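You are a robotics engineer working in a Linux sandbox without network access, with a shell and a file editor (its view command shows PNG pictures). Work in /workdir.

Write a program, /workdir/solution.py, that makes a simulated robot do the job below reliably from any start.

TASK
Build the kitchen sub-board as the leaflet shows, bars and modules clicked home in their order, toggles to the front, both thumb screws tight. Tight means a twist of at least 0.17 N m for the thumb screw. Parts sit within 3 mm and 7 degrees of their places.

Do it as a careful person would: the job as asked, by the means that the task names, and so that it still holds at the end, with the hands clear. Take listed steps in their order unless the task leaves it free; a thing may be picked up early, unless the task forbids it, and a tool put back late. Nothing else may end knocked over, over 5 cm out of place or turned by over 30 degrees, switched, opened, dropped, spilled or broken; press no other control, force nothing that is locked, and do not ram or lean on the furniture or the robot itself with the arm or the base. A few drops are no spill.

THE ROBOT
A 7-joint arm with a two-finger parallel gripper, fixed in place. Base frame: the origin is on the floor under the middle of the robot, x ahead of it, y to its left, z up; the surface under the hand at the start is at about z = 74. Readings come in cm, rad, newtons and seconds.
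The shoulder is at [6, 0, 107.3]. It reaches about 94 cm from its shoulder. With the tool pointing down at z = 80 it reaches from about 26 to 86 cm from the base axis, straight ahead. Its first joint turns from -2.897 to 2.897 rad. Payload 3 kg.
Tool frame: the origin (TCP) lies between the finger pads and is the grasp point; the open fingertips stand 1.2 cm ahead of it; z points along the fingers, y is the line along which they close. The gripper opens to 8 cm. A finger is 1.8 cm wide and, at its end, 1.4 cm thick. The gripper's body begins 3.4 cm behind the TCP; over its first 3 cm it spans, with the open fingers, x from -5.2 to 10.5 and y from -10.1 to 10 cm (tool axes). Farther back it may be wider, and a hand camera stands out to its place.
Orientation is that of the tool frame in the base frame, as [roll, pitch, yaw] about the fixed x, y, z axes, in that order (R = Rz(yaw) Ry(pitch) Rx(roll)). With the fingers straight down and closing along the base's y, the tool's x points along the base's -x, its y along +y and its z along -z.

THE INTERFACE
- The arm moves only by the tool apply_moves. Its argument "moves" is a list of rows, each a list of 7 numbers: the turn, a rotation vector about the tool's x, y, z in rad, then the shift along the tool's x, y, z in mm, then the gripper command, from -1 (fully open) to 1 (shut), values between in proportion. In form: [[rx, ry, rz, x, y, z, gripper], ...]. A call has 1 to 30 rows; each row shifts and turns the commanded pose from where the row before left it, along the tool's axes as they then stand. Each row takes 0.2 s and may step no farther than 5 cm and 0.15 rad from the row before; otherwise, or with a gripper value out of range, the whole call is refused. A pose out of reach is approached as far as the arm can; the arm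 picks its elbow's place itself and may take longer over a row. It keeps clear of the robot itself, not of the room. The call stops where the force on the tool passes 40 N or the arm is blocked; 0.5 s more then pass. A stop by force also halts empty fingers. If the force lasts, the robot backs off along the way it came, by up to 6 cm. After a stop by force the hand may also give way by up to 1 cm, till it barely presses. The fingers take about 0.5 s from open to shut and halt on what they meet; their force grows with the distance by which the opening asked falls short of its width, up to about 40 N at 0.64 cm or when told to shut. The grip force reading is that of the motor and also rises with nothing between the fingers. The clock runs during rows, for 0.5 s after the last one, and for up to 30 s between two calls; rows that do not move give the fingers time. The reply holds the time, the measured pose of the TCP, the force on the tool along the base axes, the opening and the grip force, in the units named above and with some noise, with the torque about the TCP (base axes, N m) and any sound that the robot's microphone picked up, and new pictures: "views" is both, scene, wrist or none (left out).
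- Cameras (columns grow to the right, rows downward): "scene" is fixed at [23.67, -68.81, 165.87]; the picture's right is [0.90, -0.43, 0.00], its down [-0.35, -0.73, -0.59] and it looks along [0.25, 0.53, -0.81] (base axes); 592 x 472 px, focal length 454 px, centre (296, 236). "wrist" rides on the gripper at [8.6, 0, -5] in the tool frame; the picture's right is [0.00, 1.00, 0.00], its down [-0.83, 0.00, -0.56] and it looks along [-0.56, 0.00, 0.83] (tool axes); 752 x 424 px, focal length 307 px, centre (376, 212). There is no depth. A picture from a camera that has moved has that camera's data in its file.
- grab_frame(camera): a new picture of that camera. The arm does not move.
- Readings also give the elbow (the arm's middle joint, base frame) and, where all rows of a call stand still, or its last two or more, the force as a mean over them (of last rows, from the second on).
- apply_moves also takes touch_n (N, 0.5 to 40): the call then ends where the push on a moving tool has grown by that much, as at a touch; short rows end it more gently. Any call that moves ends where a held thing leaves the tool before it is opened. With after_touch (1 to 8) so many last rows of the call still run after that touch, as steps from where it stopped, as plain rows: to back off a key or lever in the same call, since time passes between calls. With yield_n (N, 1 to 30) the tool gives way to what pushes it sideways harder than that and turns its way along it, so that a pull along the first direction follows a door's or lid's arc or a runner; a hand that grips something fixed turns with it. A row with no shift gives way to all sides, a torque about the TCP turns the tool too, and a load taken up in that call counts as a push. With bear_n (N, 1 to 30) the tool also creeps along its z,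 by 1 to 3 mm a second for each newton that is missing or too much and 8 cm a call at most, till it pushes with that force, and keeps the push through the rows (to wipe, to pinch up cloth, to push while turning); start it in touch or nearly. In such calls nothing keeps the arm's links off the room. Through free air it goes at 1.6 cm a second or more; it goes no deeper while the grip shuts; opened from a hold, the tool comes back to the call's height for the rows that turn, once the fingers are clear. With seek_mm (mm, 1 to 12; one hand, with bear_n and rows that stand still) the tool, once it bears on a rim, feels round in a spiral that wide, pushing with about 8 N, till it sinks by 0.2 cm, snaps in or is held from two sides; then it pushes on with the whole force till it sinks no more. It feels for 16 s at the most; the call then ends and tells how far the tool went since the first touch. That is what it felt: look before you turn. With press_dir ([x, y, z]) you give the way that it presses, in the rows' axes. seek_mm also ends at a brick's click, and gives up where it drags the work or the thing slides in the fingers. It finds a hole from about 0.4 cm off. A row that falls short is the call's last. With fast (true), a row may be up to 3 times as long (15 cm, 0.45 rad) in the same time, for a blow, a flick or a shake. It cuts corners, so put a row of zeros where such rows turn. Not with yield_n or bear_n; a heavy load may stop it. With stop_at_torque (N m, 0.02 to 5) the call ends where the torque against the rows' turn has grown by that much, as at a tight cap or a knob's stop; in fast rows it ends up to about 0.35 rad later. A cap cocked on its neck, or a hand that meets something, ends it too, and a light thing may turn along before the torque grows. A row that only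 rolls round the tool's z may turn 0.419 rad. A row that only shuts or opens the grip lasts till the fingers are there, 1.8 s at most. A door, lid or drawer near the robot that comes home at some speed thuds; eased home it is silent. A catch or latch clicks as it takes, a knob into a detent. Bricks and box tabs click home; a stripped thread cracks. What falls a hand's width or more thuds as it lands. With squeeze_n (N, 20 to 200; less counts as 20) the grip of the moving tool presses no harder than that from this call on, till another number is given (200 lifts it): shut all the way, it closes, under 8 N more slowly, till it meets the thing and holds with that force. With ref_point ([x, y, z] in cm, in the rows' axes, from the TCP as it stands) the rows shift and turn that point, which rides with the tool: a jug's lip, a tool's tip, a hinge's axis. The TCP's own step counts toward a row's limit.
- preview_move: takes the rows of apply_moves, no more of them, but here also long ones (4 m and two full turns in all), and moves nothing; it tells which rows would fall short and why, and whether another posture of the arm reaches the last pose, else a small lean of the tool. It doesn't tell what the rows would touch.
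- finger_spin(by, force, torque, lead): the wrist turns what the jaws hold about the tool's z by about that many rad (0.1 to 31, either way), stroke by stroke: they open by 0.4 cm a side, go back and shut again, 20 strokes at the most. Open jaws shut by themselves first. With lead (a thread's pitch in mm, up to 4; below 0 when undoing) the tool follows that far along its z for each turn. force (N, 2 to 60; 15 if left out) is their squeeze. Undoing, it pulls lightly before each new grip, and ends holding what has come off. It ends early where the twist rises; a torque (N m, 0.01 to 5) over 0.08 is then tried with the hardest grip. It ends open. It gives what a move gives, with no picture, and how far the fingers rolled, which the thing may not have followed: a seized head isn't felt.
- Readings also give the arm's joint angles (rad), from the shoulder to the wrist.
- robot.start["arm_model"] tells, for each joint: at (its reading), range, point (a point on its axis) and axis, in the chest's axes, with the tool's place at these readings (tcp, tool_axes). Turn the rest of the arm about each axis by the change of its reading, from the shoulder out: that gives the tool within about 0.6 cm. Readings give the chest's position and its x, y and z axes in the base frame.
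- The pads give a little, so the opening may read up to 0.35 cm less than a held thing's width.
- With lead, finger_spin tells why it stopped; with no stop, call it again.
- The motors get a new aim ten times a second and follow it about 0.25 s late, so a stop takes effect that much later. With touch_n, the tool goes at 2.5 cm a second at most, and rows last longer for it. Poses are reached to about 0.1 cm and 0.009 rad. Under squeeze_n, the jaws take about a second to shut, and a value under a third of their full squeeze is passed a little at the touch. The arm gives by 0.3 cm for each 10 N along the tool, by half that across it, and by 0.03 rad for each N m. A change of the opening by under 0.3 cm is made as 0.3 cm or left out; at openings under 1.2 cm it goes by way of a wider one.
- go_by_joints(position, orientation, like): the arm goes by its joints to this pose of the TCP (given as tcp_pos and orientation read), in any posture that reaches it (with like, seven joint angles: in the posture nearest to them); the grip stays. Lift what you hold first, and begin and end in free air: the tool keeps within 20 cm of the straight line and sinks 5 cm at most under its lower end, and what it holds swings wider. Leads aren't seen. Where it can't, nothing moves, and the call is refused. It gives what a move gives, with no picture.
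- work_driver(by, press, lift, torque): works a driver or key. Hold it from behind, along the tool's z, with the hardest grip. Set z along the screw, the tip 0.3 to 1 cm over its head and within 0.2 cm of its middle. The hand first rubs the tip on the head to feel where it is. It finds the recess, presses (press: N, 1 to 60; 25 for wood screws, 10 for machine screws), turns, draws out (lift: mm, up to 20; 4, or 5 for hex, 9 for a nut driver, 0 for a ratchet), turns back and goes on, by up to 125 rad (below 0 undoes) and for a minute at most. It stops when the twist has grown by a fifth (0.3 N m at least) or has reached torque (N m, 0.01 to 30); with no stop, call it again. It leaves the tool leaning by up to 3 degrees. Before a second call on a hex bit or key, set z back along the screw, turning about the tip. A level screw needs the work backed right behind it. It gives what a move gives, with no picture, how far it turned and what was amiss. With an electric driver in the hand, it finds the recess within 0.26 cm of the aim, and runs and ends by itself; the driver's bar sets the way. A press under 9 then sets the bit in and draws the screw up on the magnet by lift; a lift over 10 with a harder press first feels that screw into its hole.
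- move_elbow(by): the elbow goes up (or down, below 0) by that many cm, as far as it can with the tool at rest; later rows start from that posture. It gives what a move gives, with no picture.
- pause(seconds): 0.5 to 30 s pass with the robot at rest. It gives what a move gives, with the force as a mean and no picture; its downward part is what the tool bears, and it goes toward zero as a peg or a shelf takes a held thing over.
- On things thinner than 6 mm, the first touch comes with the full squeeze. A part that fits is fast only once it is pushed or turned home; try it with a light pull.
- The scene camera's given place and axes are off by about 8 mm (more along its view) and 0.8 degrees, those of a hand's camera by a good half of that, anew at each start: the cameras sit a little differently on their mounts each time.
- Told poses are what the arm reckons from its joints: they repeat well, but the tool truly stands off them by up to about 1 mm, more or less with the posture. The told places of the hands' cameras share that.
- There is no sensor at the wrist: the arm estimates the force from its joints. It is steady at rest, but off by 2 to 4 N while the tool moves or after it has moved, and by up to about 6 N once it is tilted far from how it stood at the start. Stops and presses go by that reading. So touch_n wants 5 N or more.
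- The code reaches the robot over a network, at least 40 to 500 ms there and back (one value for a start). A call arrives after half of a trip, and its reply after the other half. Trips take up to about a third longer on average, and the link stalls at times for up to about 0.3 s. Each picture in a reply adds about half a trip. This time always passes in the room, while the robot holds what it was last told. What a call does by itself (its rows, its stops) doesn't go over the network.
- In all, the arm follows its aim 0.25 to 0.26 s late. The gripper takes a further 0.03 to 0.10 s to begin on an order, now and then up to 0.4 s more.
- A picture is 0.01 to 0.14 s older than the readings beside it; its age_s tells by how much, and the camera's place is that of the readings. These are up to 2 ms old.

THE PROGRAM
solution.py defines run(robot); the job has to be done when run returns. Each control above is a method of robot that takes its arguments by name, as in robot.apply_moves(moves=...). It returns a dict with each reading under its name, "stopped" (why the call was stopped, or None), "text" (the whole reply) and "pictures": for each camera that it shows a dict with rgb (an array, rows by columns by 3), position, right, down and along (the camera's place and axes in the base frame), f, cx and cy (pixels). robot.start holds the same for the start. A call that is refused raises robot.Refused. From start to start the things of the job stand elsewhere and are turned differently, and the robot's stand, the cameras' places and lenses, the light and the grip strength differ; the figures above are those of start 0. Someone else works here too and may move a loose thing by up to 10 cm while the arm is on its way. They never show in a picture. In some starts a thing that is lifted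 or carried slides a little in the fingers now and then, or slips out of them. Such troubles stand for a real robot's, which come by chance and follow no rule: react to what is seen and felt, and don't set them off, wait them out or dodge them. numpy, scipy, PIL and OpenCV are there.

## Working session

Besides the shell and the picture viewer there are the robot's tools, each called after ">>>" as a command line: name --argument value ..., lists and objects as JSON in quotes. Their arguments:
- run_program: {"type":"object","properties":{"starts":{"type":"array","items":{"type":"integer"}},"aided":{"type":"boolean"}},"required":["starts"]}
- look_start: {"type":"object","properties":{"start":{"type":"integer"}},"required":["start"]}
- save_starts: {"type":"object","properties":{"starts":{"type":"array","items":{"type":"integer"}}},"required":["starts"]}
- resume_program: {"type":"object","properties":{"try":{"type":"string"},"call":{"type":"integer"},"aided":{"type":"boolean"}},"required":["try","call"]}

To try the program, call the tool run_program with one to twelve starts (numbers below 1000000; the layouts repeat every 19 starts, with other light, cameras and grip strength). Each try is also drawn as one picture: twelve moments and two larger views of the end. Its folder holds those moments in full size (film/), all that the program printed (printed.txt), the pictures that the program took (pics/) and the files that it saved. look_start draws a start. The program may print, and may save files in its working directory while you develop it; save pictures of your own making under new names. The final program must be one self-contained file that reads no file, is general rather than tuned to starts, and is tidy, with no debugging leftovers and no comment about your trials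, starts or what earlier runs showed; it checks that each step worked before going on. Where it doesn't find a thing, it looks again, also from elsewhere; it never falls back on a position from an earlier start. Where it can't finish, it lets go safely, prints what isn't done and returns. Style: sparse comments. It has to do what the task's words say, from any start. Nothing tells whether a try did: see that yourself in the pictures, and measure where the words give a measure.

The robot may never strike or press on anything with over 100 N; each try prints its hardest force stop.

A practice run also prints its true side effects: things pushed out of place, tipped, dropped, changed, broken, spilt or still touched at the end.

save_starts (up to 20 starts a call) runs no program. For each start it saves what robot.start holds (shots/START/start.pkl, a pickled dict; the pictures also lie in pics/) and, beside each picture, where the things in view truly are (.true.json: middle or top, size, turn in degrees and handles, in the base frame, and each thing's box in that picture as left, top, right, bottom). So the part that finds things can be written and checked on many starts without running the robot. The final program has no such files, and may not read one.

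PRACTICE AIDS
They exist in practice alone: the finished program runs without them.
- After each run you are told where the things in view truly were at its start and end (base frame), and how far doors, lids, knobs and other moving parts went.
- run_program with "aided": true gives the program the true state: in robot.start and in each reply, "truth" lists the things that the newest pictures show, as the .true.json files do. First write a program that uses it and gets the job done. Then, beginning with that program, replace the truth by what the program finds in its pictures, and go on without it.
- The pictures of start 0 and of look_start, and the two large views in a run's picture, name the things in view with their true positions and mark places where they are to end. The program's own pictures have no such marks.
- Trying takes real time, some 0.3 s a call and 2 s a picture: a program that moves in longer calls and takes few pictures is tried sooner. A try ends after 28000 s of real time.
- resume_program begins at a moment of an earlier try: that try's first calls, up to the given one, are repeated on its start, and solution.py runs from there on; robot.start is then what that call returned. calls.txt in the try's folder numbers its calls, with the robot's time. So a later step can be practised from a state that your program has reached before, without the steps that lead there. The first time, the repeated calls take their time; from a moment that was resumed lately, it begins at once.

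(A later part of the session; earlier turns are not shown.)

```bash
cd /workdir/dev; cat e_arm.py
```

```text
# ---------------------------------------------------------------- room for the hand

class Blocks:
    """Oriented boxes, each with the thing it belongs to."""

    def __init__(self, bodies, owners=None):
        parts = [(carry(T, (s.lo + s.hi)[:s.solids] / 2), np.tile(T[:3, :3], (s.solids, 1, 1)),
                  (s.hi - s.lo)[:s.solids] / 2) for s, T in bodies]
        self.centre, self.axes, self.half = (np.concatenate(k) for k in zip(*parts))
        self.owners = [o for (s, _), o in zip(bodies, owners or bodies) for _ in range(s.solids)]

    def placed(self, poses):
        poses = np.asarray(poses).reshape(-1, 4, 4)
        axes = poses[:, None, :3, :3] @ self.axes
        centre = self.centre @ poses[:, :3, :3].transpose(0, 2, 1) + poses[:, None, :3, 3]
        return centre, axes, (np.abs(axes) @ self.half[..., None])[..., 0]

    def heights(self, poses):
        centre, _, extent = self.placed(poses)
        return (centre - extent)[..., 2] - TABLE

    def gaps(self, poses, other, horizon=2.0):
        """For each pose of these boxes, the gap to each of the other boxes (at most `horizon`)."""
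        centre, axes, extent = self.placed(poses)
        other_extent = other.placed(np.eye(4))[2][0]
        out = np.full((len(centre), len(other.centre)), horizon)
        near = np.flatnonzero(((other.centre + other_extent > (centre - extent).min((0, 1)) - horizon)
                               & (other.centre - other_extent < (centre + extent).max((0, 1)) + horizon)).all(1))
        close = np.ones(centre.shape[:2] + near.shape, bool)
        for a in range(3):
            close &= (np.abs(centre[..., a, None] - other.centre[near, a])
                      < extent[..., a, None] + other_extent[near, a] + horizon)
        k, i, j = np.nonzero(close)
        j = near[j]
        R = axes[k, i].transpose(0, 2, 1) @ other.axes[j]
        t = np.einsum('nab,na->nb', axes[k, i], other.centre[j] - centre[k, i])
        a, b, spread = self.half[i], other.half[j], np.abs(R)
        gap = np.maximum((np.abs(t) - a - np.einsum('nab,nb->na', spread, b)).max(1, initial=-99),
                         (np.abs(np.einsum('nab,na->nb', R, t)) - b - np.einsum('nab,na->nb', spread, a)).max(1, initial=-99))
        for m, n in itertools.product(range(3), repeat=2):
            m1, m2, n1, n2 = (m + 1) % 3, (m + 2) % 3, (n + 1) % 3, (n + 2) % 3
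            length = np.hypot(R[:, m1, n], R[:, m2, n])
            apart = (np.abs(t[:, m2] * R[:, m1, n] - t[:, m1] * R[:, m2, n]) - a[:, m1] * spread[:, m2, n]
                     - a[:, m2] * spread[:, m1, n] - b[:, n1] * spread[:, m, n2] - b[:, n2] * spread[:, m, n1])
            gap = np.maximum(gap, np.where(length > 0.05, apart / np.maximum(length, 0.05), -99))
        np.minimum.at(out, (k, j), gap)
        return out

    def distances(self, points):
        local = np.einsum('jab,nja->njb', self.axes, points[:, None] - self.centre)
        return np.linalg.norm(np.maximum(np.abs(local) - self.half, 0), axis=2)


def finger_shape(opening, closed=None):
    """The fingers at that opening, or all the room they sweep as they shut to `closed`."""
    outer, inner = opening / 2, (opening if closed is None else closed) / 2
    return Shape(both(lambda s: [(-0.9, 0.9, inner * s, (outer + 1.42) * s, -0.75, 1.2, OTHER),
                                 (-1.0, 1.0, inner * s, (outer + 2.0) * s, -1.8, -0.75, OTHER),
                                 (-1.05, 1.05, inner * s, (outer + 2.65) * s, -3.5, -1.8, OTHER)]))


CAMERA = squared(pose((8.6, 0, -5), np.array([[0, -0.8272, -0.5619], [1, 0, 0], [0, -0.5619, 0.8272]])))
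PALM = [(Shape([(-2.3, 2.3, -10.2, 10.1, -5.2, -3.4, OTHER), (-3.2, 3.2, -10.4, 10.2, -13, -5.2, OTHER),
                (-5.2, 0, -1.7, 1.7, -8.3, -4.3, OTHER), (2.5, 8, -0.7, 0.7, -10.2, -6.3, OTHER),
                (-4.6, 4.6, -9, 9, -16, -11, OTHER), (-5.2, 5.2, -5.2, 5.2, -28, -16, OTHER)]), np.eye(4)),
        (Shape([(-1.6, 1.6, -1.4, 1.4, -1.4, 1.4, OTHER)]), pose((8.75, 0, -6.3), CAMERA[:3, :3]))]


def hand_blocks(opening, closed=None):
    return Blocks([(finger_shape(opening, closed), np.eye(4))] + PALM)


# ---------------------------------------------------------------- the arm

class Kinematics:
    def __init__(self, start):
        model = start['arm_model']
        chest = pose(start['chest position'], np.array(start['chest axes'], float).T)
        self.zero, self.limits = np.array(model['at']), np.array(model['range'])
        self.points = carry(chest, model['point'])
        self.axes = np.array([unit(chest[:3, :3] @ axis) for axis in model['axis']])
        self.tool = squared(chest @ pose(model['tcp'], np.array(model['tool_axes']).T))
        self.shoulder = self.points[0]

    def forward(self, q):
        """Tool poses, and a point and the axis of each joint, for rows of joint angles."""
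        R, p = np.tile(np.eye(3), (len(q), 1, 1)), np.zeros((len(q), 3))
        points, axes = [], []
        for angle, point, axis in zip((q - self.zero).T, self.points, self.axes):
            points.append(R @ point + p), axes.append(R @ axis)
            R = R @ rot(angle[:, None] * axis)
            p = points[-1] - R @ point
        T = np.tile(np.eye(4), (len(q), 1, 1))
        T[:, :3, :3], T[:, :3, 3] = R, p
        return T @ self.tool, np.stack(points, 1), np.stack(axes, 1)

    def solve(self, goals, seeds, rounds=40):
        """Joint angles for the goals, and how easily each is reached (below 0: not at all)."""
        goals, q = np.asarray(goals), np.array(seeds, float)
        freedom = np.array([1, 1, 0.3, 1, 1, 1, 1])
        for k in range(rounds + 1):
            T, points, axes = self.forward(q)
            error = np.c_[(goals - T)[:, :3, 3] / 40, rotvec(goals[:, :3, :3] @ T[:, :3, :3].transpose(0, 2, 1))]
            size = np.linalg.norm(error, axis=1)
            if k == rounds or size.max() < 2e-4:
                break
            J = np.concatenate([np.cross(axes, T[:, None, :3, 3] - points) / 40, axes], 2) * freedom[:, None]
            square = J.transpose(0, 2, 1) @ J + (2e-4 + 0.05 * size ** 2)[:, None, None] * np.eye(6)
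            step = freedom * (J @ np.linalg.solve(square, error[..., None]))[..., 0]
            q += step / np.maximum(1, np.abs(step).max(1) / 0.4)[:, None]
            q = np.clip(q, self.limits[:, 0], self.limits[:, 1])
            q[:, 3] = np.maximum(q[:, 3], 0.5)
        ease = np.minimum(q - self.limits[:, 0], self.limits[:, 1] - q)
        ease[:, 3] = np.minimum(ease[:, 3], q[:, 3] - 0.5)
        return q, np.where(size < 2e-3, ease.min(1), -1.0)

    def postures(self, goals):
        """The same, from the arm's usual elbow-up posture."""
        goals = np.asarray(goals).reshape(-1, 4, 4)
        wrist = goals[:, :3, 3] - 21 * goals[:, :3, 2] - self.shoulder
        azimuth = np.arctan2(wrist[:, 1], wrist[:, 0])
        axis = np.cross(goals[:, :3, 2], -Z)
        lean = np.arccos(np.clip(-goals[:, 2, 2], -1, 1))
        level = rot(axis / (np.linalg.norm(axis, axis=1)[:, None] + 1e-9) * lean[:, None]) @ goals[:, :3, :3]
        seeds = np.tile([0, 0.3, 0, 1.9, 0, 0.95, 0], (len(goals), 1))
        centre = self.limits[6].mean()
        seeds[:, 0] = azimuth
        seeds[:, 6] = centre + wrap(azimuth - np.arctan2(-level[:, 1, 0], -level[:, 0, 0]) - centre)
        return self.solve(goals, seeds)

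    def limbs(self, q):
        """Centres of balls of about 7 cm radius along the forearm."""
        points = self.forward(q)[1]
        return np.stack([points[:, 3] + (points[:, 4] - points[:, 3]) * k for k in (0, 0.4, 0.7, 1)], 1)


def between(A, B, share):
    return pose(A[:3, 3] + share * (B - A)[:3, 3], A[:3, :3] @ rot(share * rotvec(A[:3, :3].T @ B[:3, :3])))


def line(A, B, step=4.5, turn=0.14):
    n = max(1, int(np.ceil(max(np.linalg.norm((B - A)[:3, 3]) / step, angle_between(A, B) / turn))))
    return [between(A, B, (k + 1) / n) for k in range(n)]


GIVE = 0.02


class Arm:
    """The robot's controls in terms of poses. `aim` is the commanded pose, `T` the measured one.
    While it holds something, the opening stays over `least`."""

    def __init__(self, robot):
        self.robot = robot
        self.model = Kinematics(robot.start)
        self.mount = np.eye(4)
        self.asked, self.least, self.clicks = 8.0, 0.0, 0
        self.read(robot.start)
        self.aim = self.T

    def read(self, reply):
        self.reply = reply
        self.T = pose(reply['tcp_pos'], Rotation.from_euler('xyz', reply['orientation']).as_matrix())
        self.q, self.force = np.array(reply['joint angles']), np.array(reply['wrist_force'])
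        self.width, self.stopped = reply['grip_width'], reply['stopped'] or ''
        self.clicks += any(sound in str(reply.get('heard')) for sound in ('snap', 'click'))
        if reply.get('heard'): note('heard', reply['heard'])  # dev

    def send(self, poses, **options):
        rows, last = [], self.aim
        for T in poses:
            step = inv(last) @ T
            rows.append([float(v) for v in (*rotvec(step[:3, :3]), *(10 * step[:3, 3]), 1 - self.asked / 4)])
            last = T
        first = self.aim
        self.read(self.robot.apply_moves(moves=rows, **options))
        text = self.reply['text']
        if "on the row's line" in text:
            self.aim = min((between(a, b, share) for a, b in zip([first] + poses, poses) for share in np.linspace(0, 1, 9)),
                           key=lambda T: np.linalg.norm((T - self.T)[:3, 3]) + 5 * angle_between(T, self.T))
        elif self.stopped or 'out of reach' in text:
            self.aim = self.T
        elif 'bear_n' in options:
            self.aim = shifted(last, Z * ((self.T - last)[2, 3] - GIVE * options['bear_n']))
        else:
            self.aim = last
        if self.least and (self.width < self.least or 'left the tool' in text):
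            self.least = 0.0
            raise Trouble('it slipped out of the fingers')
        return not self.stopped and 'out of reach' not in text

    def follow(self, poses, step=4.5, turn=0.14, **options):
        """Moves through the poses; False if something stopped it."""
        rows = []
        for T in poses:
            rows += line(rows[-1] if rows else self.aim, T, step, turn)
        return all(self.send(rows[k:k + 30], **options) for k in range(0, len(rows), 30))

    def error(self, T):
        """Shift and turn from the measured pose to `T`."""
        return (T - self.T)[:3, 3], rotvec(T[:3, :3] @ self.T[:3, :3].T)

    def at(self, T, distance, angle):
        return np.linalg.norm(self.error(T)[0]) < distance and angle_between(T, self.T) < angle

    def nudge(self, by, **options):
        return self.follow([shifted(self.aim, by)], **options)

    def settle(self, T, within=0.035):
        """Corrects the aim until the measured pose is `T`."""
        for _ in range(5):
            shift, turn = self.error(T)
            if max(np.linalg.norm(shift[:2]), abs(shift[2]) / 3, 5 * np.linalg.norm(turn)) < within:
                break
            gain = 0.6 if np.linalg.norm(shift) < 0.15 else 0.9 if np.linalg.norm(shift) < 0.6 else 1
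            aim = pose(self.aim[:3, 3] + gain * shift, rot(gain * turn) @ self.aim[:3, :3])
            if not self.follow([aim, aim], step=0.3, turn=0.03, touch_n=15):
                break

    def bear(self, force, rows=8, by=(0, 0, 0), **options):
        """Pushes straight down, while it shifts `by` that much."""
        poses = [shifted(self.aim, np.multiply(by, (k + 1) / rows)) for k in range(rows)]
        self.send(poses, bear_n=force, press_dir=[float(v) for v in -self.aim[2, :3]], **options)

    def jaws(self, opening, **options):
        self.asked = float(np.clip(opening, 0, 8))
        self.send([self.aim] * 2, **options)

    def lift_elbow(self, slack):
        """Brings the elbow back up if it has sunk by more than `slack` from its usual place."""
        usual = self.model.forward(self.model.postures(self.T)[0])[1][0, 3, 2]
        if self.reply['elbow'][2] > usual - slack:
            return
        before = self.q.copy(), self.reply['elbow'], self.reply['time_s']  # dev
        self.read(self.robot.move_elbow(by=15))
        note('  elbow', before[0], self.q, before[1], self.reply['elbow'], usual)  # dev

    def spin(self, **options):
        self.least = 0.0
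        self.read(self.robot.finger_spin(**options))
        self.aim, self.asked = self.T, self.width
        return self.reply.get('fingers rolled', 0.0)

    def look(self):
        self.send([self.aim] * 2, views='wrist')
        view = View(self.reply['pictures']['wrist'], self.mount, self.T)
        view.opening = self.width
        view.hide_fingers(0.15 if self.mount[:3, 3].any() else 0.7)
        return view


def aim_camera(target, distance, azimuth, elevation, raised=0.12):
    """The tool pose whose camera looks at the target, which then shows a little above the picture's middle."""
    along = np.array([np.cos(azimuth) * np.cos(elevation), np.sin(azimuth) * np.cos(elevation), -np.sin(elevation)])
    right = np.array([-np.sin(azimuth), np.cos(azimuth), 0])
    axes = np.array([right, np.cross(along, right), along]).T
    return pose(target + distance * (raised * axes[:, 1] - along), axes) @ inv(CAMERA)
```

```bash
cd /workdir/dev; cat f_plan.py
```

```text
# ---------------------------------------------------------------- choosing grips

CRUISE, RELEASE, SKIM = 10.8, 0.5, 0.12
LIFT = pose(Z) - np.eye(4)
DOWN = rot(X * np.pi)
Grips = collections.namedtuple('Grips', 'poses costs width')


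def clear_grips(shape, poses, costs, width):
    """Of these tool poses in a shape's frame, those at which only the pads will touch it."""
    free = hand_blocks(width + 1.2, width + 0.4).gaps(poses, Blocks([(shape, np.eye(4))]), 0.3).min(1) > 0.15
    return Grips(np.array(poses)[free], np.array(costs)[free], width)


def pinch_grips(shape, pinch):
    """The tool poses that lay both pads flat on a pinch."""
    lo, hi = np.sort(np.reshape(pinch[:6], (3, 2)), axis=1).T
    across, small = np.eye(3)[pinch[6]], shape.radius < 2.5
    width = float((hi - lo) @ across)
    face = np.prod(hi - lo) / width
    spots = np.array(list(itertools.product(*[
        [(a + b) / 2] if k else np.linspace(a - 0.9, b + 0.9, 21 if small or b - a < 1.5 else 15)
        for a, b, k in zip(lo, hi, across)])))
    pad = np.array(list(itertools.product(np.linspace(-0.84, 0.84, 17), [0], np.linspace(-0.68, 1.13, 17))))
    poses, costs = [], []
    for quarter, turn, side in itertools.product(range(4), (0, 15, 30, 35, 45, 55, 60, 75), (-1, 1)):
        ahead = rot(across * np.radians(90 * quarter + turn)) @ np.roll(across, 1)
        R = np.c_[np.cross(side * across, ahead), side * across, ahead]
        points = spots[:, None] + pad @ R.T
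        touching = ((points > lo) & (points < hi)).all(2)
        area = 3.5 * touching.mean(1)
        centre = touching @ pad / np.maximum(touching.sum(1), 1)[:, None]
        lever = np.linalg.norm(np.cross(spots + centre @ R.T - shape.middle, across), axis=1)
        cost = 2.5 * np.exp(-area / min(1, face / 2)) + 0.1 * lever + 0.1 * (turn % 15 > 0)
        cost += 0.4 * np.abs(centre[:, 0]) + 0.1 * np.abs(centre[:, 2] - 0.2)
        for k in np.flatnonzero(area > min(0.25 if small else 0.6, 0.35 * face)):
            poses.append(pose(spots[k], R)), costs.append(cost[k])
    return clear_grips(shape, poses, costs, width)


@functools.lru_cache(None)
def grips_of(kind):
    return [pinch_grips(kind.shape, pinch) for pinch in kind.pinches]


def rough_grips(thing):
    """Holds with level jaws across any part of a thing that does not taper; it may turn as they shut."""
    shape, n, cell = thing.shape, int(thing.shape.radius / 0.37) + 5, 0.37
    points = np.mgrid[tuple(slice(a + 0.02, b, 0.17) for a, b in zip(shape.low, shape.high))].reshape(3, -1).T
    points = points[shape.colour_at(points) >= 0] - shape.middle
    found = collections.defaultdict(list)
    for turn, lean in itertools.product(np.arange(24) * np.pi / 12, (-0.6, -0.3, 0, 0.3, 0.6)):
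        R = thing.T[:3, :3].T @ rot(Z * turn) @ rot(Y * lean) @ DOWN
        x, y, z = (points @ R).T
        sides = np.full((2, 2 * n + 1, 2 * n + 1), -99.0)
        for side, sign in zip(sides, (1, -1)):
            np.maximum.at(side, tuple(np.round(np.array([x, z - 0.25]) / cell).astype(int) + n), sign * y)
        cover = ndimage.uniform_filter((sides[0] > -99) * 1.0, 5)
        sides = ndimage.maximum_filter(sides, (1, 5, 5))
        width = sides.sum(0) + 0.1
        taper = width - ndimage.minimum_filter(width, 3)
        for i, j in np.argwhere((cover > 0.3) & (width > 0.7) & (width < 6.5) & (taper < 0.35)):
            spot = np.array([(i - n) * cell, (sides[0, i, j] - sides[1, i, j]) / 2, (j - n) * cell])
            cost = 2 * (1 - cover[i, j]) + 3 * taper[i, j] + 0.2 * abs(spot[0]) + 2 * (1 - np.abs(R[:, 1]).max())
            found[np.ceil(width[i, j] / 0.3) * 0.3].append((pose(shape.middle + R @ spot, R), cost))
    return [clear_grips(shape, *zip(*options), width) for width, options in found.items()]


def tilts(poses):
    return np.arccos(np.clip(-poses[:, 2, 2], -1, 1))


def table_room(poses, width):
    heights = hand_blocks(width + 1.2).heights(poses)
    return np.minimum(heights[:, :6].min(1, initial=9), heights[:, 6:].min(1, initial=9) - 0.3)


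def table_cost(poses, width, least=SKIM):
    """The cost of these tool poses over a bare table."""
    cost = np.full(len(poses), np.inf)
    fair = np.flatnonzero((tilts(poses) < 1.1) & (np.abs(poses[:, 2, 1]) < 0.72))
    room = table_room(poses[fair], width)
    lean = 0.5 * tilts(poses[fair]) ** 2 + 2 * np.abs(poses[fair, 2, 1])
    cost[fair] = np.where(room > least, lean + 2 * np.maximum(0.35 - room, 0) + 8 * np.maximum(SKIM - room, 0), np.inf)
    return cost


def landing_cost(poses, width):
    """The same for setting down, where a thing may be let go a hair above the table."""
    return table_cost(poses, width, -0.2)


class Rest:
    """A way to rest on the table: how often a thing must then be set down anew until it stands upright,
    and a few grips (tool poses and widths) that lead on."""

    def __init__(self, T):
        self.T, self.steps, self.onward = shifted(T, Z * TABLE), 0 if T[2, 2] > 0.99 else 9, []


@functools.lru_cache(None)
def rests_of(kind):
    rests = [Rest(T) for T in kind.rests()]
    landings = {rest: [landing_cost(rest.T @ g.poses, g.width) for g in grips_of(kind)] for rest in rests}
    if kind is SCREW:
        for rest in (rest for rest in rests if rest.steps == 0):
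            landings[rest] = [np.where((tilts(g.poses) < FITS[kind].lean) & (g.width > 1), 3 * tilts(g.poses), np.inf)
                              for g in grips_of(kind)]
    for steps in range(3):
        goals = [rest for rest in rests if rest.steps == steps]
        for rest in (rest for rest in rests if goals and rest.steps == 9):
            options = {}
            for S, (k, g) in itertools.product(kind.same, enumerate(grips_of(kind))):
                cost = g.costs + table_cost(rest.T @ S @ g.poses, g.width) + np.min([landings[goal][k] for goal in goals], 0)
                for j in np.argsort(-cost)[np.isinf(cost).sum():]:
                    T = rest.T @ S @ g.poses[j]
                    key = tuple(np.round(T[:3, :3].ravel(), 1))
                    if cost[j] < options.get(key, (np.inf,))[0]:
                        options[key] = cost[j], shifted(T, -Z * TABLE), g.width
            rest.onward = [option[1:] for option in sorted(options.values(), key=lambda o: o[0])[:4]]
            rest.steps = steps + 1 if options else 9
    # A screw stands only in a hole.
    return [rest for rest in rests if rest.steps < 9 and not (kind is SCREW and rest.steps == 0)]


class Move:
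    """Take the thing, which lies at `source`, by the tool pose `grip` in its frame."""

    def __init__(self, thing, source, grip, width, opening):
        self.thing, self.source, self.grip, self.width, self.opening = thing, source, grip, width, opening
        self.final, self.rough, self.blockers, self.shun = False, False, [], None


class Planner:
    def __init__(self, model, things):
        self.model, self.things = model, things
        self.spots, self.failed = np.zeros((0, 3)), []

    def obstacles(self, *apart):
        rest = [thing for thing in self.things if thing not in apart]
        return Blocks([thing.body for thing in rest], rest)

    def gaps(self, poses, opening, width, blocks):
        """The gaps to all blocks while the hand comes straight down to each pose and shuts."""
        hand, gaps = hand_blocks(opening, width), np.inf
        for height in (0, 1.5, 4, 8):
            gaps = np.minimum(gaps, hand.gaps(poses + height * LIFT, blocks, 0.8))
        return gaps

    def passes(self, poses, opening, body):
        """Whether the open hand can go straight up from each pose without brushing what it held."""
        hand, own = hand_blocks(opening), Blocks([body])
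        return np.all([hand.gaps(poses + height * LIFT, own, 0.3).min(1) > 0.12 for height in (0.8, 2, 4)], 0)

    def reach_cost(self, poses):
        q, ease = self.model.postures(poses)
        leaflet = Blocks([thing.body for thing in self.things if thing.kind is LEAFLET])
        room = leaflet.distances(self.model.limbs(q).reshape(-1, 3)).reshape(len(q), -1).min(1)
        cost = np.where((ease > 0.08) & (room > 8), 2 * np.maximum(0.35 - ease, 0), np.inf)
        fair = np.flatnonzero(np.isfinite(cost))
        if len(fair):
            cost[fair[self.model.solve(poses[fair] + CRUISE * LIFT, q[fair], 20)[1] < 0.04]] = np.inf
        return cost

    def repeat_cost(self, poses):
        """Tool poses like those that have failed cost more, and are barred after the second time."""
        count = sum((np.linalg.norm((poses - T)[:, :3, 3], axis=1) < 0.8) & (np.abs(poses[:, :3, 1] @ T[:3, 1]) > 0.9)
                    for T in self.failed)
        return np.where(count > 1, np.inf, count)

    def ranked(self, thing, price, rough):
        """Batches of the ways to take a thing, cheapest first; `price` adds what the grips cost later on."""
        batches = []
        ways = ([np.eye(4)], rough_grips(thing)) if rough else (thing.kind.same, grips_of(thing.kind))
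        for S, grips in itertools.product(*ways):
            source = thing.T @ S
            poses = source @ grips.poses
            cost = grips.costs + table_cost(poses, grips.width) + self.repeat_cost(poses)
            ids = np.flatnonzero(np.isfinite(cost))
            if len(ids):
                cost = cost[ids] + price(grips.poses[ids], grips.width)
                order = np.argsort(cost)[:np.isfinite(cost).sum()]
                batches += [(cost[k], source, grips.poses[ids[k]], grips.width)
                            for k in np.array_split(order, len(order) // 150 + 1) if len(k)]
        return sorted(batches, key=lambda batch: batch[0][0])

    def best(self, thing, price, fits=None, blocked=False, rough=False):
        """The cheapest way to take a thing. With `blocked`, loose things may be in the way at a cost."""
        blocks, least, best = self.obstacles(thing), np.inf, None
        loose = np.array([blocked and not o.fitted and o.kind in LOOSE[:-1] for o in blocks.owners])
        for cost, source, grips, width in self.ranked(thing, price, rough):
            if cost[0] >= least:
                break
            if fits:
                cost = cost + fits(grips, width)
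            for margin, extra in ((1.2, 0.0), (0.7, 0.6)):
                ids = np.flatnonzero(cost + extra < least)
                if not len(ids):
                    continue
                poses = source @ grips[ids]
                gaps = self.gaps(poses, width + margin, width, blocks)
                room = gaps[:, ~loose].min(1) * self.passes(poses, width + margin, thing.body)
                hits = [{blocks.owners[j] for j in np.flatnonzero(loose & (row < 0.3))} for row in gaps]
                total = np.where(room > 0.15, cost[ids] + extra + np.maximum(0.7 - room, 0) * 1.5, np.inf)
                total += [sum(2 + o.shape.radius / 4 for o in hit) for hit in hits]
                fair = np.flatnonzero(total < least)
                if len(fair):
                    total = total[fair] + self.reach_cost(poses[fair])
                    if total.min() < least:
                        least, k = total.min(), fair[total.argmin()]
                        best = Move(thing, source, grips[ids[k]], width, width + margin)
                        best.blockers, best.rough = sorted(hits[k], key=self.things.index), rough
        return best

    def fit_cost(self, thing, poses, width):
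        """The cost of these tool poses for letting go of a thing at its place."""
        room = self.gaps(poses, width + RELEASE, width, self.obstacles(thing)).min(1)
        cost = np.where(room > 0, 3 * np.maximum(0.3 - room, 0), np.inf)
        if np.isfinite(cost).any():
            cost[room > 0] += self.reach_cost(poses[room > 0])
        return cost

    def direct(self, thing, goal):
        """A move that brings a thing to its place in one go, with the camera over the free end of the rail."""
        def price(grips, _):
            poses = goal @ grips
            side = 0.2 * (1 - poses[:, :3, 0] @ goal[:3, 0]) * (thing.shape.high[1] > 2)
            firm = np.linalg.norm(grips[:, :3, 3] - thing.shape.middle, axis=1) < (1.4 if thing.kind is GROMMET else 99)
            return np.where(firm & (tilts(poses) < FITS[thing.kind].lean), tilts(poses) + side, np.inf)

        move = self.best(thing, price, lambda grips, width: self.fit_cost(thing, goal @ grips, width))
        if move:
            move.final = True
        return move

    def rest_costs(self, kind, grips, width):
        return np.array([landing_cost(rest.T @ grips, width) + 10 * rest.steps for rest in rests_of(kind)])

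    def free_spots(self, thing, shun):
        blocks = self.obstacles(thing)
        tops = blocks.centre[:, 2] + blocks.placed(np.eye(4))[2][0, :, 2] - TABLE
        spots, edge = self.spots[:, :2], self.spots[:, 2]
        points = np.c_[spots, np.full(len(spots), TABLE)]
        apart = np.minimum(blocks.distances(points + Z), blocks.distances(points + 3 * Z)) - thing.shape.radius
        crowd = (np.maximum(np.clip(2.5 * tops, 5, 13) - apart, 0)).max(1)
        radius = np.linalg.norm(spots - self.model.shoulder[:2], axis=1)
        cost = 0.4 * crowd + 0.1 * np.maximum(np.abs(radius - 56) - 10, 0) + 0.1 * np.maximum(14 - edge, 0)
        cost += 0.03 * np.linalg.norm(points - thing.middle, axis=1)
        if shun is not None:
            cost += 0.3 * np.maximum(22 - np.linalg.norm(points - shun, axis=1), 0)
        cost[(apart.min(1) < 1) | (edge < thing.shape.radius + 3)] = np.inf
        best = np.argsort(cost)[:min(40, np.isfinite(cost).sum())]
        return points[best], cost[best]

    def resting_place(self, move, hold):
        """Where to set a thing down, as nearly upright as the hold allows and handy for the next grip."""
        thing, grip = move.thing, inv(hold)
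        points, spot_costs = self.free_spots(thing, move.shun)
        if not len(points):
            return None
        frames = np.array([flat(*point, turn) for point in points for turn in np.arange(16) * np.pi / 8])
        blocks, costs = self.obstacles(thing), self.rest_costs(thing.kind, grip[None], move.width)[:, 0]
        rests = [] if move.rough else [rests_of(thing.kind)[k] for k in np.argsort(costs)[:np.isfinite(costs).sum()]]

        def hand_cost(poses, width):
            room = self.gaps(poses, width + 1.2, width, blocks).min(1)
            return np.where(room > 0.2, 3 * (0.8 - room) + self.reach_cost(poses), np.inf)

        for rest in rests + [Rest(thing.kind.resting(move.source[2, :3]))]:
            goals = frames @ shifted(rest.T, Z * (max(0, SKIM - table_room(rest.T @ grip, move.width)[0]) - TABLE))
            poses = goals @ grip
            outward = poses[:, :2, 3] - self.model.shoulder[:2]
            outward /= np.linalg.norm(outward, axis=1)[:, None]
            cost = np.repeat(spot_costs, 16) + hand_cost(poses, move.width)
            cost += ((0.3 * poses[:, :2, 0] - 0.5 * poses[:, :2, 2]) * outward).sum(1)
            fair = np.argsort(cost)[:min(200, np.isfinite(cost).sum())]
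            if len(fair):
                onward = np.min([hand_cost(frames[fair] @ T, w) for T, w in rest.onward] + [np.full(len(fair), 6)], 0)
                return goals[fair[(cost[fair] + onward).argmin()]]
        return None

    def any_grip(self, thing, blocked=False, rough=False):
        def price(grips, width):
            return 0 if rough else np.minimum(self.rest_costs(thing.kind, grips, width).min(0), 40)

        return None if rough and thing.kind is COVER else self.best(thing, price, blocked=blocked, rough=rough)

    def aside(self, thing):
        """A move that takes a thing to set it down elsewhere, or first whatever is in the way of that."""
        shun = None
        for _ in range(4):
            move = self.any_grip(thing) or self.any_grip(thing, True) or self.any_grip(thing, True, True)
            if not move:
                break
            if not move.blockers:
                move.shun = shun
                return move if self.resting_place(move, inv(move.grip)) is not None else None
            shun, thing = thing.middle, move.blockers[0]
        return None

    def touches(self, thing):
        """Tool poses that set the shut fingertips on top of a thing, and their costs."""
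        cell = max(0.3, thing.shape.radius / 14)
        steps = np.arange(-thing.shape.radius - 1, thing.shape.radius + 1, cell)
        spots = np.stack(np.meshgrid(steps, steps), 2)
        eye = thing.middle + 3000 * Z
        rays = np.c_[spots.reshape(-1, 2) / 3000, -np.ones(len(steps) ** 2)]
        top = eye[2] - thing.shape.cast(carry(inv(thing.T), eye), rays @ thing.T[:3, :3])[0].reshape(len(steps), -1)
        highest = ndimage.maximum_filter(top, 2 * int(1.2 / cell) + 1)
        level = ndimage.maximum_filter(top, 3) > highest - 0.25
        outward = unit((thing.middle - self.model.shoulder) * (1, 1, 0))
        poses, costs = [], []
        for (i, j), turn, lean in itertools.product(np.argwhere(level), np.arange(12) * np.pi / 6, (0, 0.3)):
            R = rot(np.cross(outward, Z) * lean) @ rot(Z * turn) @ DOWN
            poses.append(pose(np.r_[thing.middle[:2] + spots[i, j], highest[i, j] + 0.8 * lean] - 1.2 * R[:, 2], R))
            costs.append(np.linalg.norm(spots[i, j]) / thing.shape.radius + lean + (top[i, j] < highest[i, j] - 0.25))
        poses = np.array(poses)
        costs = costs + self.repeat_cost(poses)
        costs[hand_blocks(0).gaps(poses - 0.2 * LIFT, self.obstacles(thing), 0.2).min(1) < 0.1] = np.inf
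        return poses[np.isfinite(costs)], costs[np.isfinite(costs)]

    def drag(self, thing):
        """A tool pose on a thing that cannot be gripped, and the shift that slides it to a better place."""
        blocks, own, start, middle = self.obstacles(thing), Blocks([thing.body]), thing.T, thing.middle
        poses, costs = self.touches(thing)
        costs = costs + self.reach_cost(poses) if len(poses) else costs
        tight, least, best = min(own.gaps(pose(0.25 * Z), blocks, 0.1).min(), 0), np.inf, None
        for length, turn in itertools.product((1.5, 3, 5) if len(poses) else (), np.arange(12) * np.pi / 6):
            by = rot(Z * turn) @ X * length
            room = own.gaps([pose(by * k + 0.25 * Z) for k in np.linspace(0.2, 1, 5)], blocks, 3).min(1)
            edge = self.spots[np.linalg.norm(self.spots[:, :2] - (middle + by)[:2], axis=1).argmin(), 2]
            cost = costs + 0.3 * length + max(0, 6 - edge) + 0.5 * np.abs(np.cross(poses[:, :3, 3] - middle, unit(by))[:, 2])
            ids = np.argsort(cost)[:200]
            if room.min() < tight - 0.05 or cost[ids[0]] > least:
                continue
            for k in (0.5, 1):
                cost[ids] += 99 * (hand_blocks(0).gaps(pose(by * k) @ poses[ids], blocks, 0.2).min(1) < 0.1)
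            k = ids[cost[ids].argmin()]
            if cost[k] < min(least, 99):
                thing.T = shifted(start, by)
                cost = cost[k] + (0 if self.any_grip(thing) else 12 - own.gaps(pose(by), blocks, 3).mean())
                thing.T = start
                if cost < least:
                    least, best = cost, (poses[k], by)
        return best
```

```bash
cd /workdir/dev; cat g_job.py
```

```text
# ---------------------------------------------------------------- knowing the bench

# Where the camera looks in the case's frame (x, y), from which side and how steeply (degrees), and from how far.
HIGH_VIEWS = [(0, 3, 90, 75), (20, 0, 90, 75), (38, 0, 90, 75), (27, 0, 160, 60), (0, 5, 160, 55), (-24, 5, 160, 55),
              (-44, 5, 160, 62), (-42, 2, 90, 75), (-22, 2, 90, 75), (-38, 5, 30, 80), (-24, 5, 20, 58),
              (0, 5, 20, 55), (27, 0, 20, 62), (-26, -5, -70, 65)]
AFIELD = [(0, 0), (-28, 0), (28, 0), (-48, 5), (-15, -18), (15, -18), (-15, 22), (15, 22), (-40, 22), (45, 10)]
CLOSE_VIEWS = [(0, -1, 90, 60, 22), (-3, -3, 170, 55, 24), (0, -3, 90, 85, 26), (3, -3, 10, 55, 24), (0, -2, 90, 42, 30)]
SURE = 0.42


class Bench:
    """The arm, what is known of the things around it, and the ways to get about and look."""

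    def __init__(self, robot):
        self.arm = Arm(robot)
        self.things = []
        self.planner = Planner(self.arm.model, self.things)
        self.case = self.held = self.hold = None
        self.cruise = CRUISE
        self.hints = collections.defaultdict(list)

    def scene(self, *apart):
        return [thing.body for thing in self.things if thing not in apart]

    def loose(self, *kinds):
        return [thing for thing in self.things if thing.kind in (kinds or LOOSE) and not thing.fitted]

    def missing(self, kind):
        return kind.count - sum(thing.kind is kind for thing in self.things)

    def move_case(self, change):
        for thing in self.things:
            if thing.fitted:
                thing.T = squared(change @ thing.T)

    # ------------------------------------------------------------ getting about

    def load(self):
        """The hand and what it holds."""
        bodies = [(finger_shape(max(self.arm.width, self.arm.asked)), np.eye(4))] + PALM
        return Blocks(bodies + ([(self.held.shape, self.hold)] if self.held else []))

    def raised(self, T, height=0.0):
        return shifted(T, Z * max(0.0, max(height, self.cruise) - self.load().heights(T).min()))

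    def route(self, stops, height):
        """Poses that lead by the joints from over here to over the last stop; None if that way is not free."""
        model = self.arm.model
        here, stops = self.raised(self.arm.aim, height), [self.raised(T, height) for T in stops]
        q, ease = model.postures(stops)
        if ease.min() < 0.03:
            return None
        q = np.vstack([model.solve([here], [self.arm.q])[0], q])
        q = np.vstack([np.linspace(a, b, int(np.abs(b - a).max() / 0.08) + 2)[1:] for a, b in zip(q, q[1:])])
        path = [here] + [self.raised(T, height) for T in model.forward(q)[0][:-1]] + stops[-1:]
        room = self.load().gaps(path, self.planner.obstacles(self.held), 2).min(1)
        tall = Blocks([thing.body for thing in self.things if thing.kind in (LEAFLET, CASE)])
        limbs = tall.distances(model.limbs(q).reshape(-1, 3)).reshape(len(q), -1).min(1)
        free = room.min() > min(1.2, max(room[[0, -1]].min() - 0.2, 0.1)) and limbs.min() > min(8, limbs[0] - 0.5)
        return path if free else None

    def way(self, goal):
        middle = between(self.arm.aim, goal, 0.5)
        inward = unit((self.arm.model.shoulder - middle[:3, 3]) * (1, 1, 0))
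        routes = (self.route([shifted(middle, via * inward)] * (via > 0) + [goal], height)
                  for height, via in itertools.product((CRUISE, 14, 18, 23, 29), (0, 8, 16)))
        return next((path for path in routes if path), None)

    def travel(self, goal):
        """Goes up, across and down to a pose."""
        arm, path = self.arm, self.way(goal)
        if not path:
            raise Trouble('there is no free way')
        for leg in (path[:1], path[1:], [goal]):
            if any(np.abs(T - arm.aim).max() > 0.01 for T in leg) and not arm.follow(leg) and arm.stopped:
                raise Trouble('the arm was stopped on its way')
            arm.lift_elbow(8 if self.held else 3)
        if arm.at(goal, 8, 0.6) and not arm.at(goal, 0.3, 0.025):
            note('  short', *arm.error(goal), arm.q, arm.model.postures(goal)[1], 'out of reach' in arm.reply['text'])  # dev
            arm.lift_elbow(1)
            arm.aim = arm.T
            arm.follow([goal], touch_n=15)
        if not arm.at(goal, 1.5, 0.1):
            raise Trouble('the arm fell short')

    # ------------------------------------------------------------ looking round

    def within_reach(self, T):
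        for _ in range(12):
            if self.arm.model.postures(T)[1][0] > 0.12:
                return T
            outward = (T[:3, 3] - self.arm.model.shoulder) * (1, 1, 0)
            T = shifted(T, unit(outward) * (2 if np.linalg.norm(outward) < 50 else -2))
        return None

    def glance(self, point, azimuth, elevation, distance, height=CRUISE + 1):
        """A list of the picture of a point from that side, taken from farther off if need be; empty if there is no room."""
        for extra in (0, 6, 14):
            T = self.within_reach(self.raised(aim_camera(point, distance + extra, azimuth, elevation), height))
            if T is not None and self.load().gaps(T, self.planner.obstacles(), 3).min() > 2.5 and self.way(T):
                self.travel(T)
                return [self.arm.look()]
        return []

    def tour(self, stations, skew=0):
        views = []
        for x, y, side, steep, *distance in stations:
            side, steep = heading(self.case.T[:, 0]) + np.radians(side + 15 * skew), np.radians(steep)
            if distance:
                views += self.glance(carry(self.case.T, (x, y, 2)), side, steep, distance[0])
            else:
                views += self.glance(carry(self.case.T, (x, y, 0)), side, steep, 38 / np.sin(steep), 30.3)
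        return views

    def circle(self, point):
        """Pictures of a spot from all round."""
        outward, views = heading(point - self.arm.model.shoulder), []
        for side, steep in ((-125, 62), (-65, 56), (0, 62), (0, 84), (65, 56), (125, 62)):
            views += self.glance(point, outward + np.radians(side), np.radians(steep), 28)
        return views

    def find_case(self, skew):
        """Finds the case roughly: at first in the scene picture, else from high above the table."""
        arm = self.arm
        arm.follow([self.raised(arm.aim, 32)])
        views = [] if skew else [View(arm.robot.start['pictures']['scene'], np.eye(4))]
        for azimuth in np.array([0, 0.7, 1.4, 0.35, -0.7, -1.4, -0.35]) * skew if skew else ():
            arm.follow([self.raised(aim_camera(rot(Z * azimuth) @ (62, 0, TABLE), 48, azimuth, 1.1), 32)])
            views.append(arm.look())
        guesses = Plan(views, pose((35, 10, TABLE)), (70, 85), 0.4).guesses(CASE, np.eye(4), 1)
        if not guesses:
            raise Trouble('the case is not in sight')
        T = guesses[0][1]
        self.case = Thing(CASE, refine(CASE.shape, T, views_of(views, T[:3, 3], 1), reaches=(5, 3, 2))[0])
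        self.case.fitted = True
        self.things.append(self.case)

    def survey(self, skew):
        """Finds the case, the leaflet and the parts, and the hand camera's true place on the way."""
        arm = self.arm
        self.find_case(skew)
        case, high = self.case, self.tour(HIGH_VIEWS, skew)
        far = views_of(high, case.T[:3, 3], 5)
        guesses = Plan(far, case.T, (22, 18), 0.3).guesses(CASE, np.eye(4), 1)
        case.T = calibrate(guesses[0][1] if guesses else case.T, far, arm.mount, (10, 7, 4, 2))[0]
        leaflet, support = find_leaflet(case.T, high)
        if support < 0.4:
            raise Trouble('the leaflet is not in sight')
        self.things.append(Thing(LEAFLET, leaflet))
        close = self.tour(CLOSE_VIEWS, skew)
        case.T = calibrate(case.T, far + close, arm.mount, (5, 3, 1.5))[0]
        align_pads(high, arm.mount)
        case.T, support = calibrate(case.T, far + close, arm.mount, (3, 1.5), 1e-4)
        note('case', support, case.T[:3, 3], arm.mount[:3, 3], len(high), len(close))  # dev
        if support < 0.45:
            raise Trouble('the case could not be measured')
        for view in high + close:
            view.hide_fingers(0.15)
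        plan = self.whole_plan(high + close)
        self.planner.spots = plan.spots()
        self.look_for(plan)
        self.find_block(plan.views)
        note('found', len(self.things), np.array([t.merit for t in self.things]))  # dev

    def whole_plan(self, views):
        return Plan(views, self.case.T @ pose((-5, 3, 0)), (70, 36), 0.2)

    def look_for(self, plan):
        """Looks for the missing parts on the table."""
        off = ~ndimage.binary_dilation(plan.table(), iterations=8)
        for kind in filter(self.missing, LOOSE):
            for merit, T in search(kind, plan, self.scene(), self.missing(kind), off):
                self.add(kind, T, merit, plan.views)

    def find_block(self, views):
        screws = [t for t in self.loose(SCREW) if len(views_of(views, t.middle, 3)) == 3]
        T, merit = block_under([t.T for t in screws if t.shape.lowest(t.T) > TABLE + 0.4], views, self.scene())
        for screw in screws:
            if T is None or merit < 0.3:
                merit, T = search_anyhow(BLOCK, views_of(views, screw.middle, 6), self.scene(), screw.middle, 16)
        if T is not None and merit >= 0.3:
            self.add(BLOCK, T, merit, views)

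    def add(self, kind, T, merit, views):
        if kind.alike is not None:
            T = facing(kind, T, views, self.scene())[0]
        self.things.append(Thing(kind, T, merit))
        if len(views) < 10 or kind is BLOCK: note('add', kind.name, merit, self.things[-1].middle, T[2, :3])  # dev

    def forget(self, thing):
        """Drops a thing from what is known, and keeps its pose as a hint for the next search."""
        self.things.remove(thing)
        self.hints[thing.kind].append(thing.T)
        thing.fitted = False

    def review(self, views, point=None):
        """Checks the loose things around a point (or all) against the pictures, and looks for the missing ones there.
        Gives the finds that are too doubtful to be taken for true."""
        for thing in self.loose(*LOOSE, BLOCK):
            close = point is None or np.linalg.norm(thing.middle - point) < 16 + thing.shape.radius / 2
            if close and len(views_of(views, thing.middle, 3)) == 3:
                merit, T = appraise(thing.kind, thing.T, views, self.scene(thing))
                if merit > max(0.27, 0.7 * thing.merit):
                    thing.T = T
                else:
                    note('doubt', thing.kind.name, merit, thing.merit)  # dev
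                    self.forget(thing)
        known = list(self.things)
        self.look_for(self.whole_plan(views) if point is None else Plan(views, pose((*point[:2], TABLE)), (26, 26), 0.2))
        doubtful = [thing for thing in self.loose() if thing not in known and thing.merit < 0.55]
        self.things[:] = [thing for thing in self.things if thing not in doubtful]
        for kind in LOOSE if point is not None else ():
            for _ in range(self.missing(kind)):
                starts = self.hints[kind][-3:] + [thing.T for thing in doubtful if thing.kind is kind]
                merit, T = search_anyhow(kind, views, self.scene(), point, starts=starts)
                if merit > SURE:
                    self.add(kind, T, merit, views)
                elif merit > 0.28:
                    doubtful.append(Thing(kind, T, merit))
        if self.missing(BLOCK):
            self.find_block(views)
        return doubtful

    def take_stock(self, point):
        """Finds out how things lie around a point, and looks farther afield while any are missing."""
        def remoteness(spot):
            return np.linalg.norm(spot - point)

        spots = [np.array([*point[:2], TABLE + 2]), None]
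        spots += sorted((carry(self.case.T, (x, y, 2)) for x, y in AFIELD), key=remoteness)
        # What is unaccounted for may stand on top of other things.
        self.cruise, doubtful, followed = CRUISE + 7.5, [], []
        while spots:
            spot = spots.pop(0)
            views = self.tour(HIGH_VIEWS) if spot is None else self.circle(spot)
            stock_dump(self, views, point if spot is None else spot)  # dev
            doubtful += self.review(views, spot) if len(views) > 2 else []
            if not any(map(self.missing, LOOSE)):
                break
            followed += [spot] * (spot is not None)
            leads = [thing for thing in doubtful if self.missing(thing.kind) and thing.merit > 0.36
                     and all(np.linalg.norm(thing.middle - other) > 9 for other in followed)]
            spots[:0] = [max(leads, key=lambda thing: thing.merit).middle] if leads else []
        for thing in sorted(doubtful, key=lambda thing: -thing.merit):
            tried = sum(near(thing.kind, thing.T, T, 1.5, 0.5) for T in self.hints[thing.kind])
            if self.missing(thing.kind) and tried < 2 and not overlaps(*thing.body, [t.body for t in self.loose()]):
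                note('add doubtful', thing.kind.name, thing.merit, thing.middle)  # dev
                self.things.append(thing)
        self.cruise = CRUISE

    def inspect(self):
        """Checks from several sides that all fitted parts are still in their places."""
        views = self.tour(CLOSE_VIEWS)
        stock_dump(self, views, self.case.middle)  # dev
        for thing in [t for t in self.things if t.fitted and t is not self.case]:
            others = self.scene(thing)
            merit, T = appraise(thing.kind, thing.T, views, others, SNUG)
            note('  inspect', thing.kind.name, merit, 10 * (inv(thing.T) @ T)[:3, 3])  # dev
            if merit < 0.2 or not near(thing.kind, T, thing.T, 0.28, 0.1):
                better, T = search_anyhow(thing.kind, views, others, thing.middle, 12, [thing.T])
                if merit < 0.06 or (better > merit + 0.15 and not near(thing.kind, T, thing.T, 0.28, 0.1)):
                    self.forget(thing)
                    self.take_stock(thing.middle)
                    return False
        return True
```

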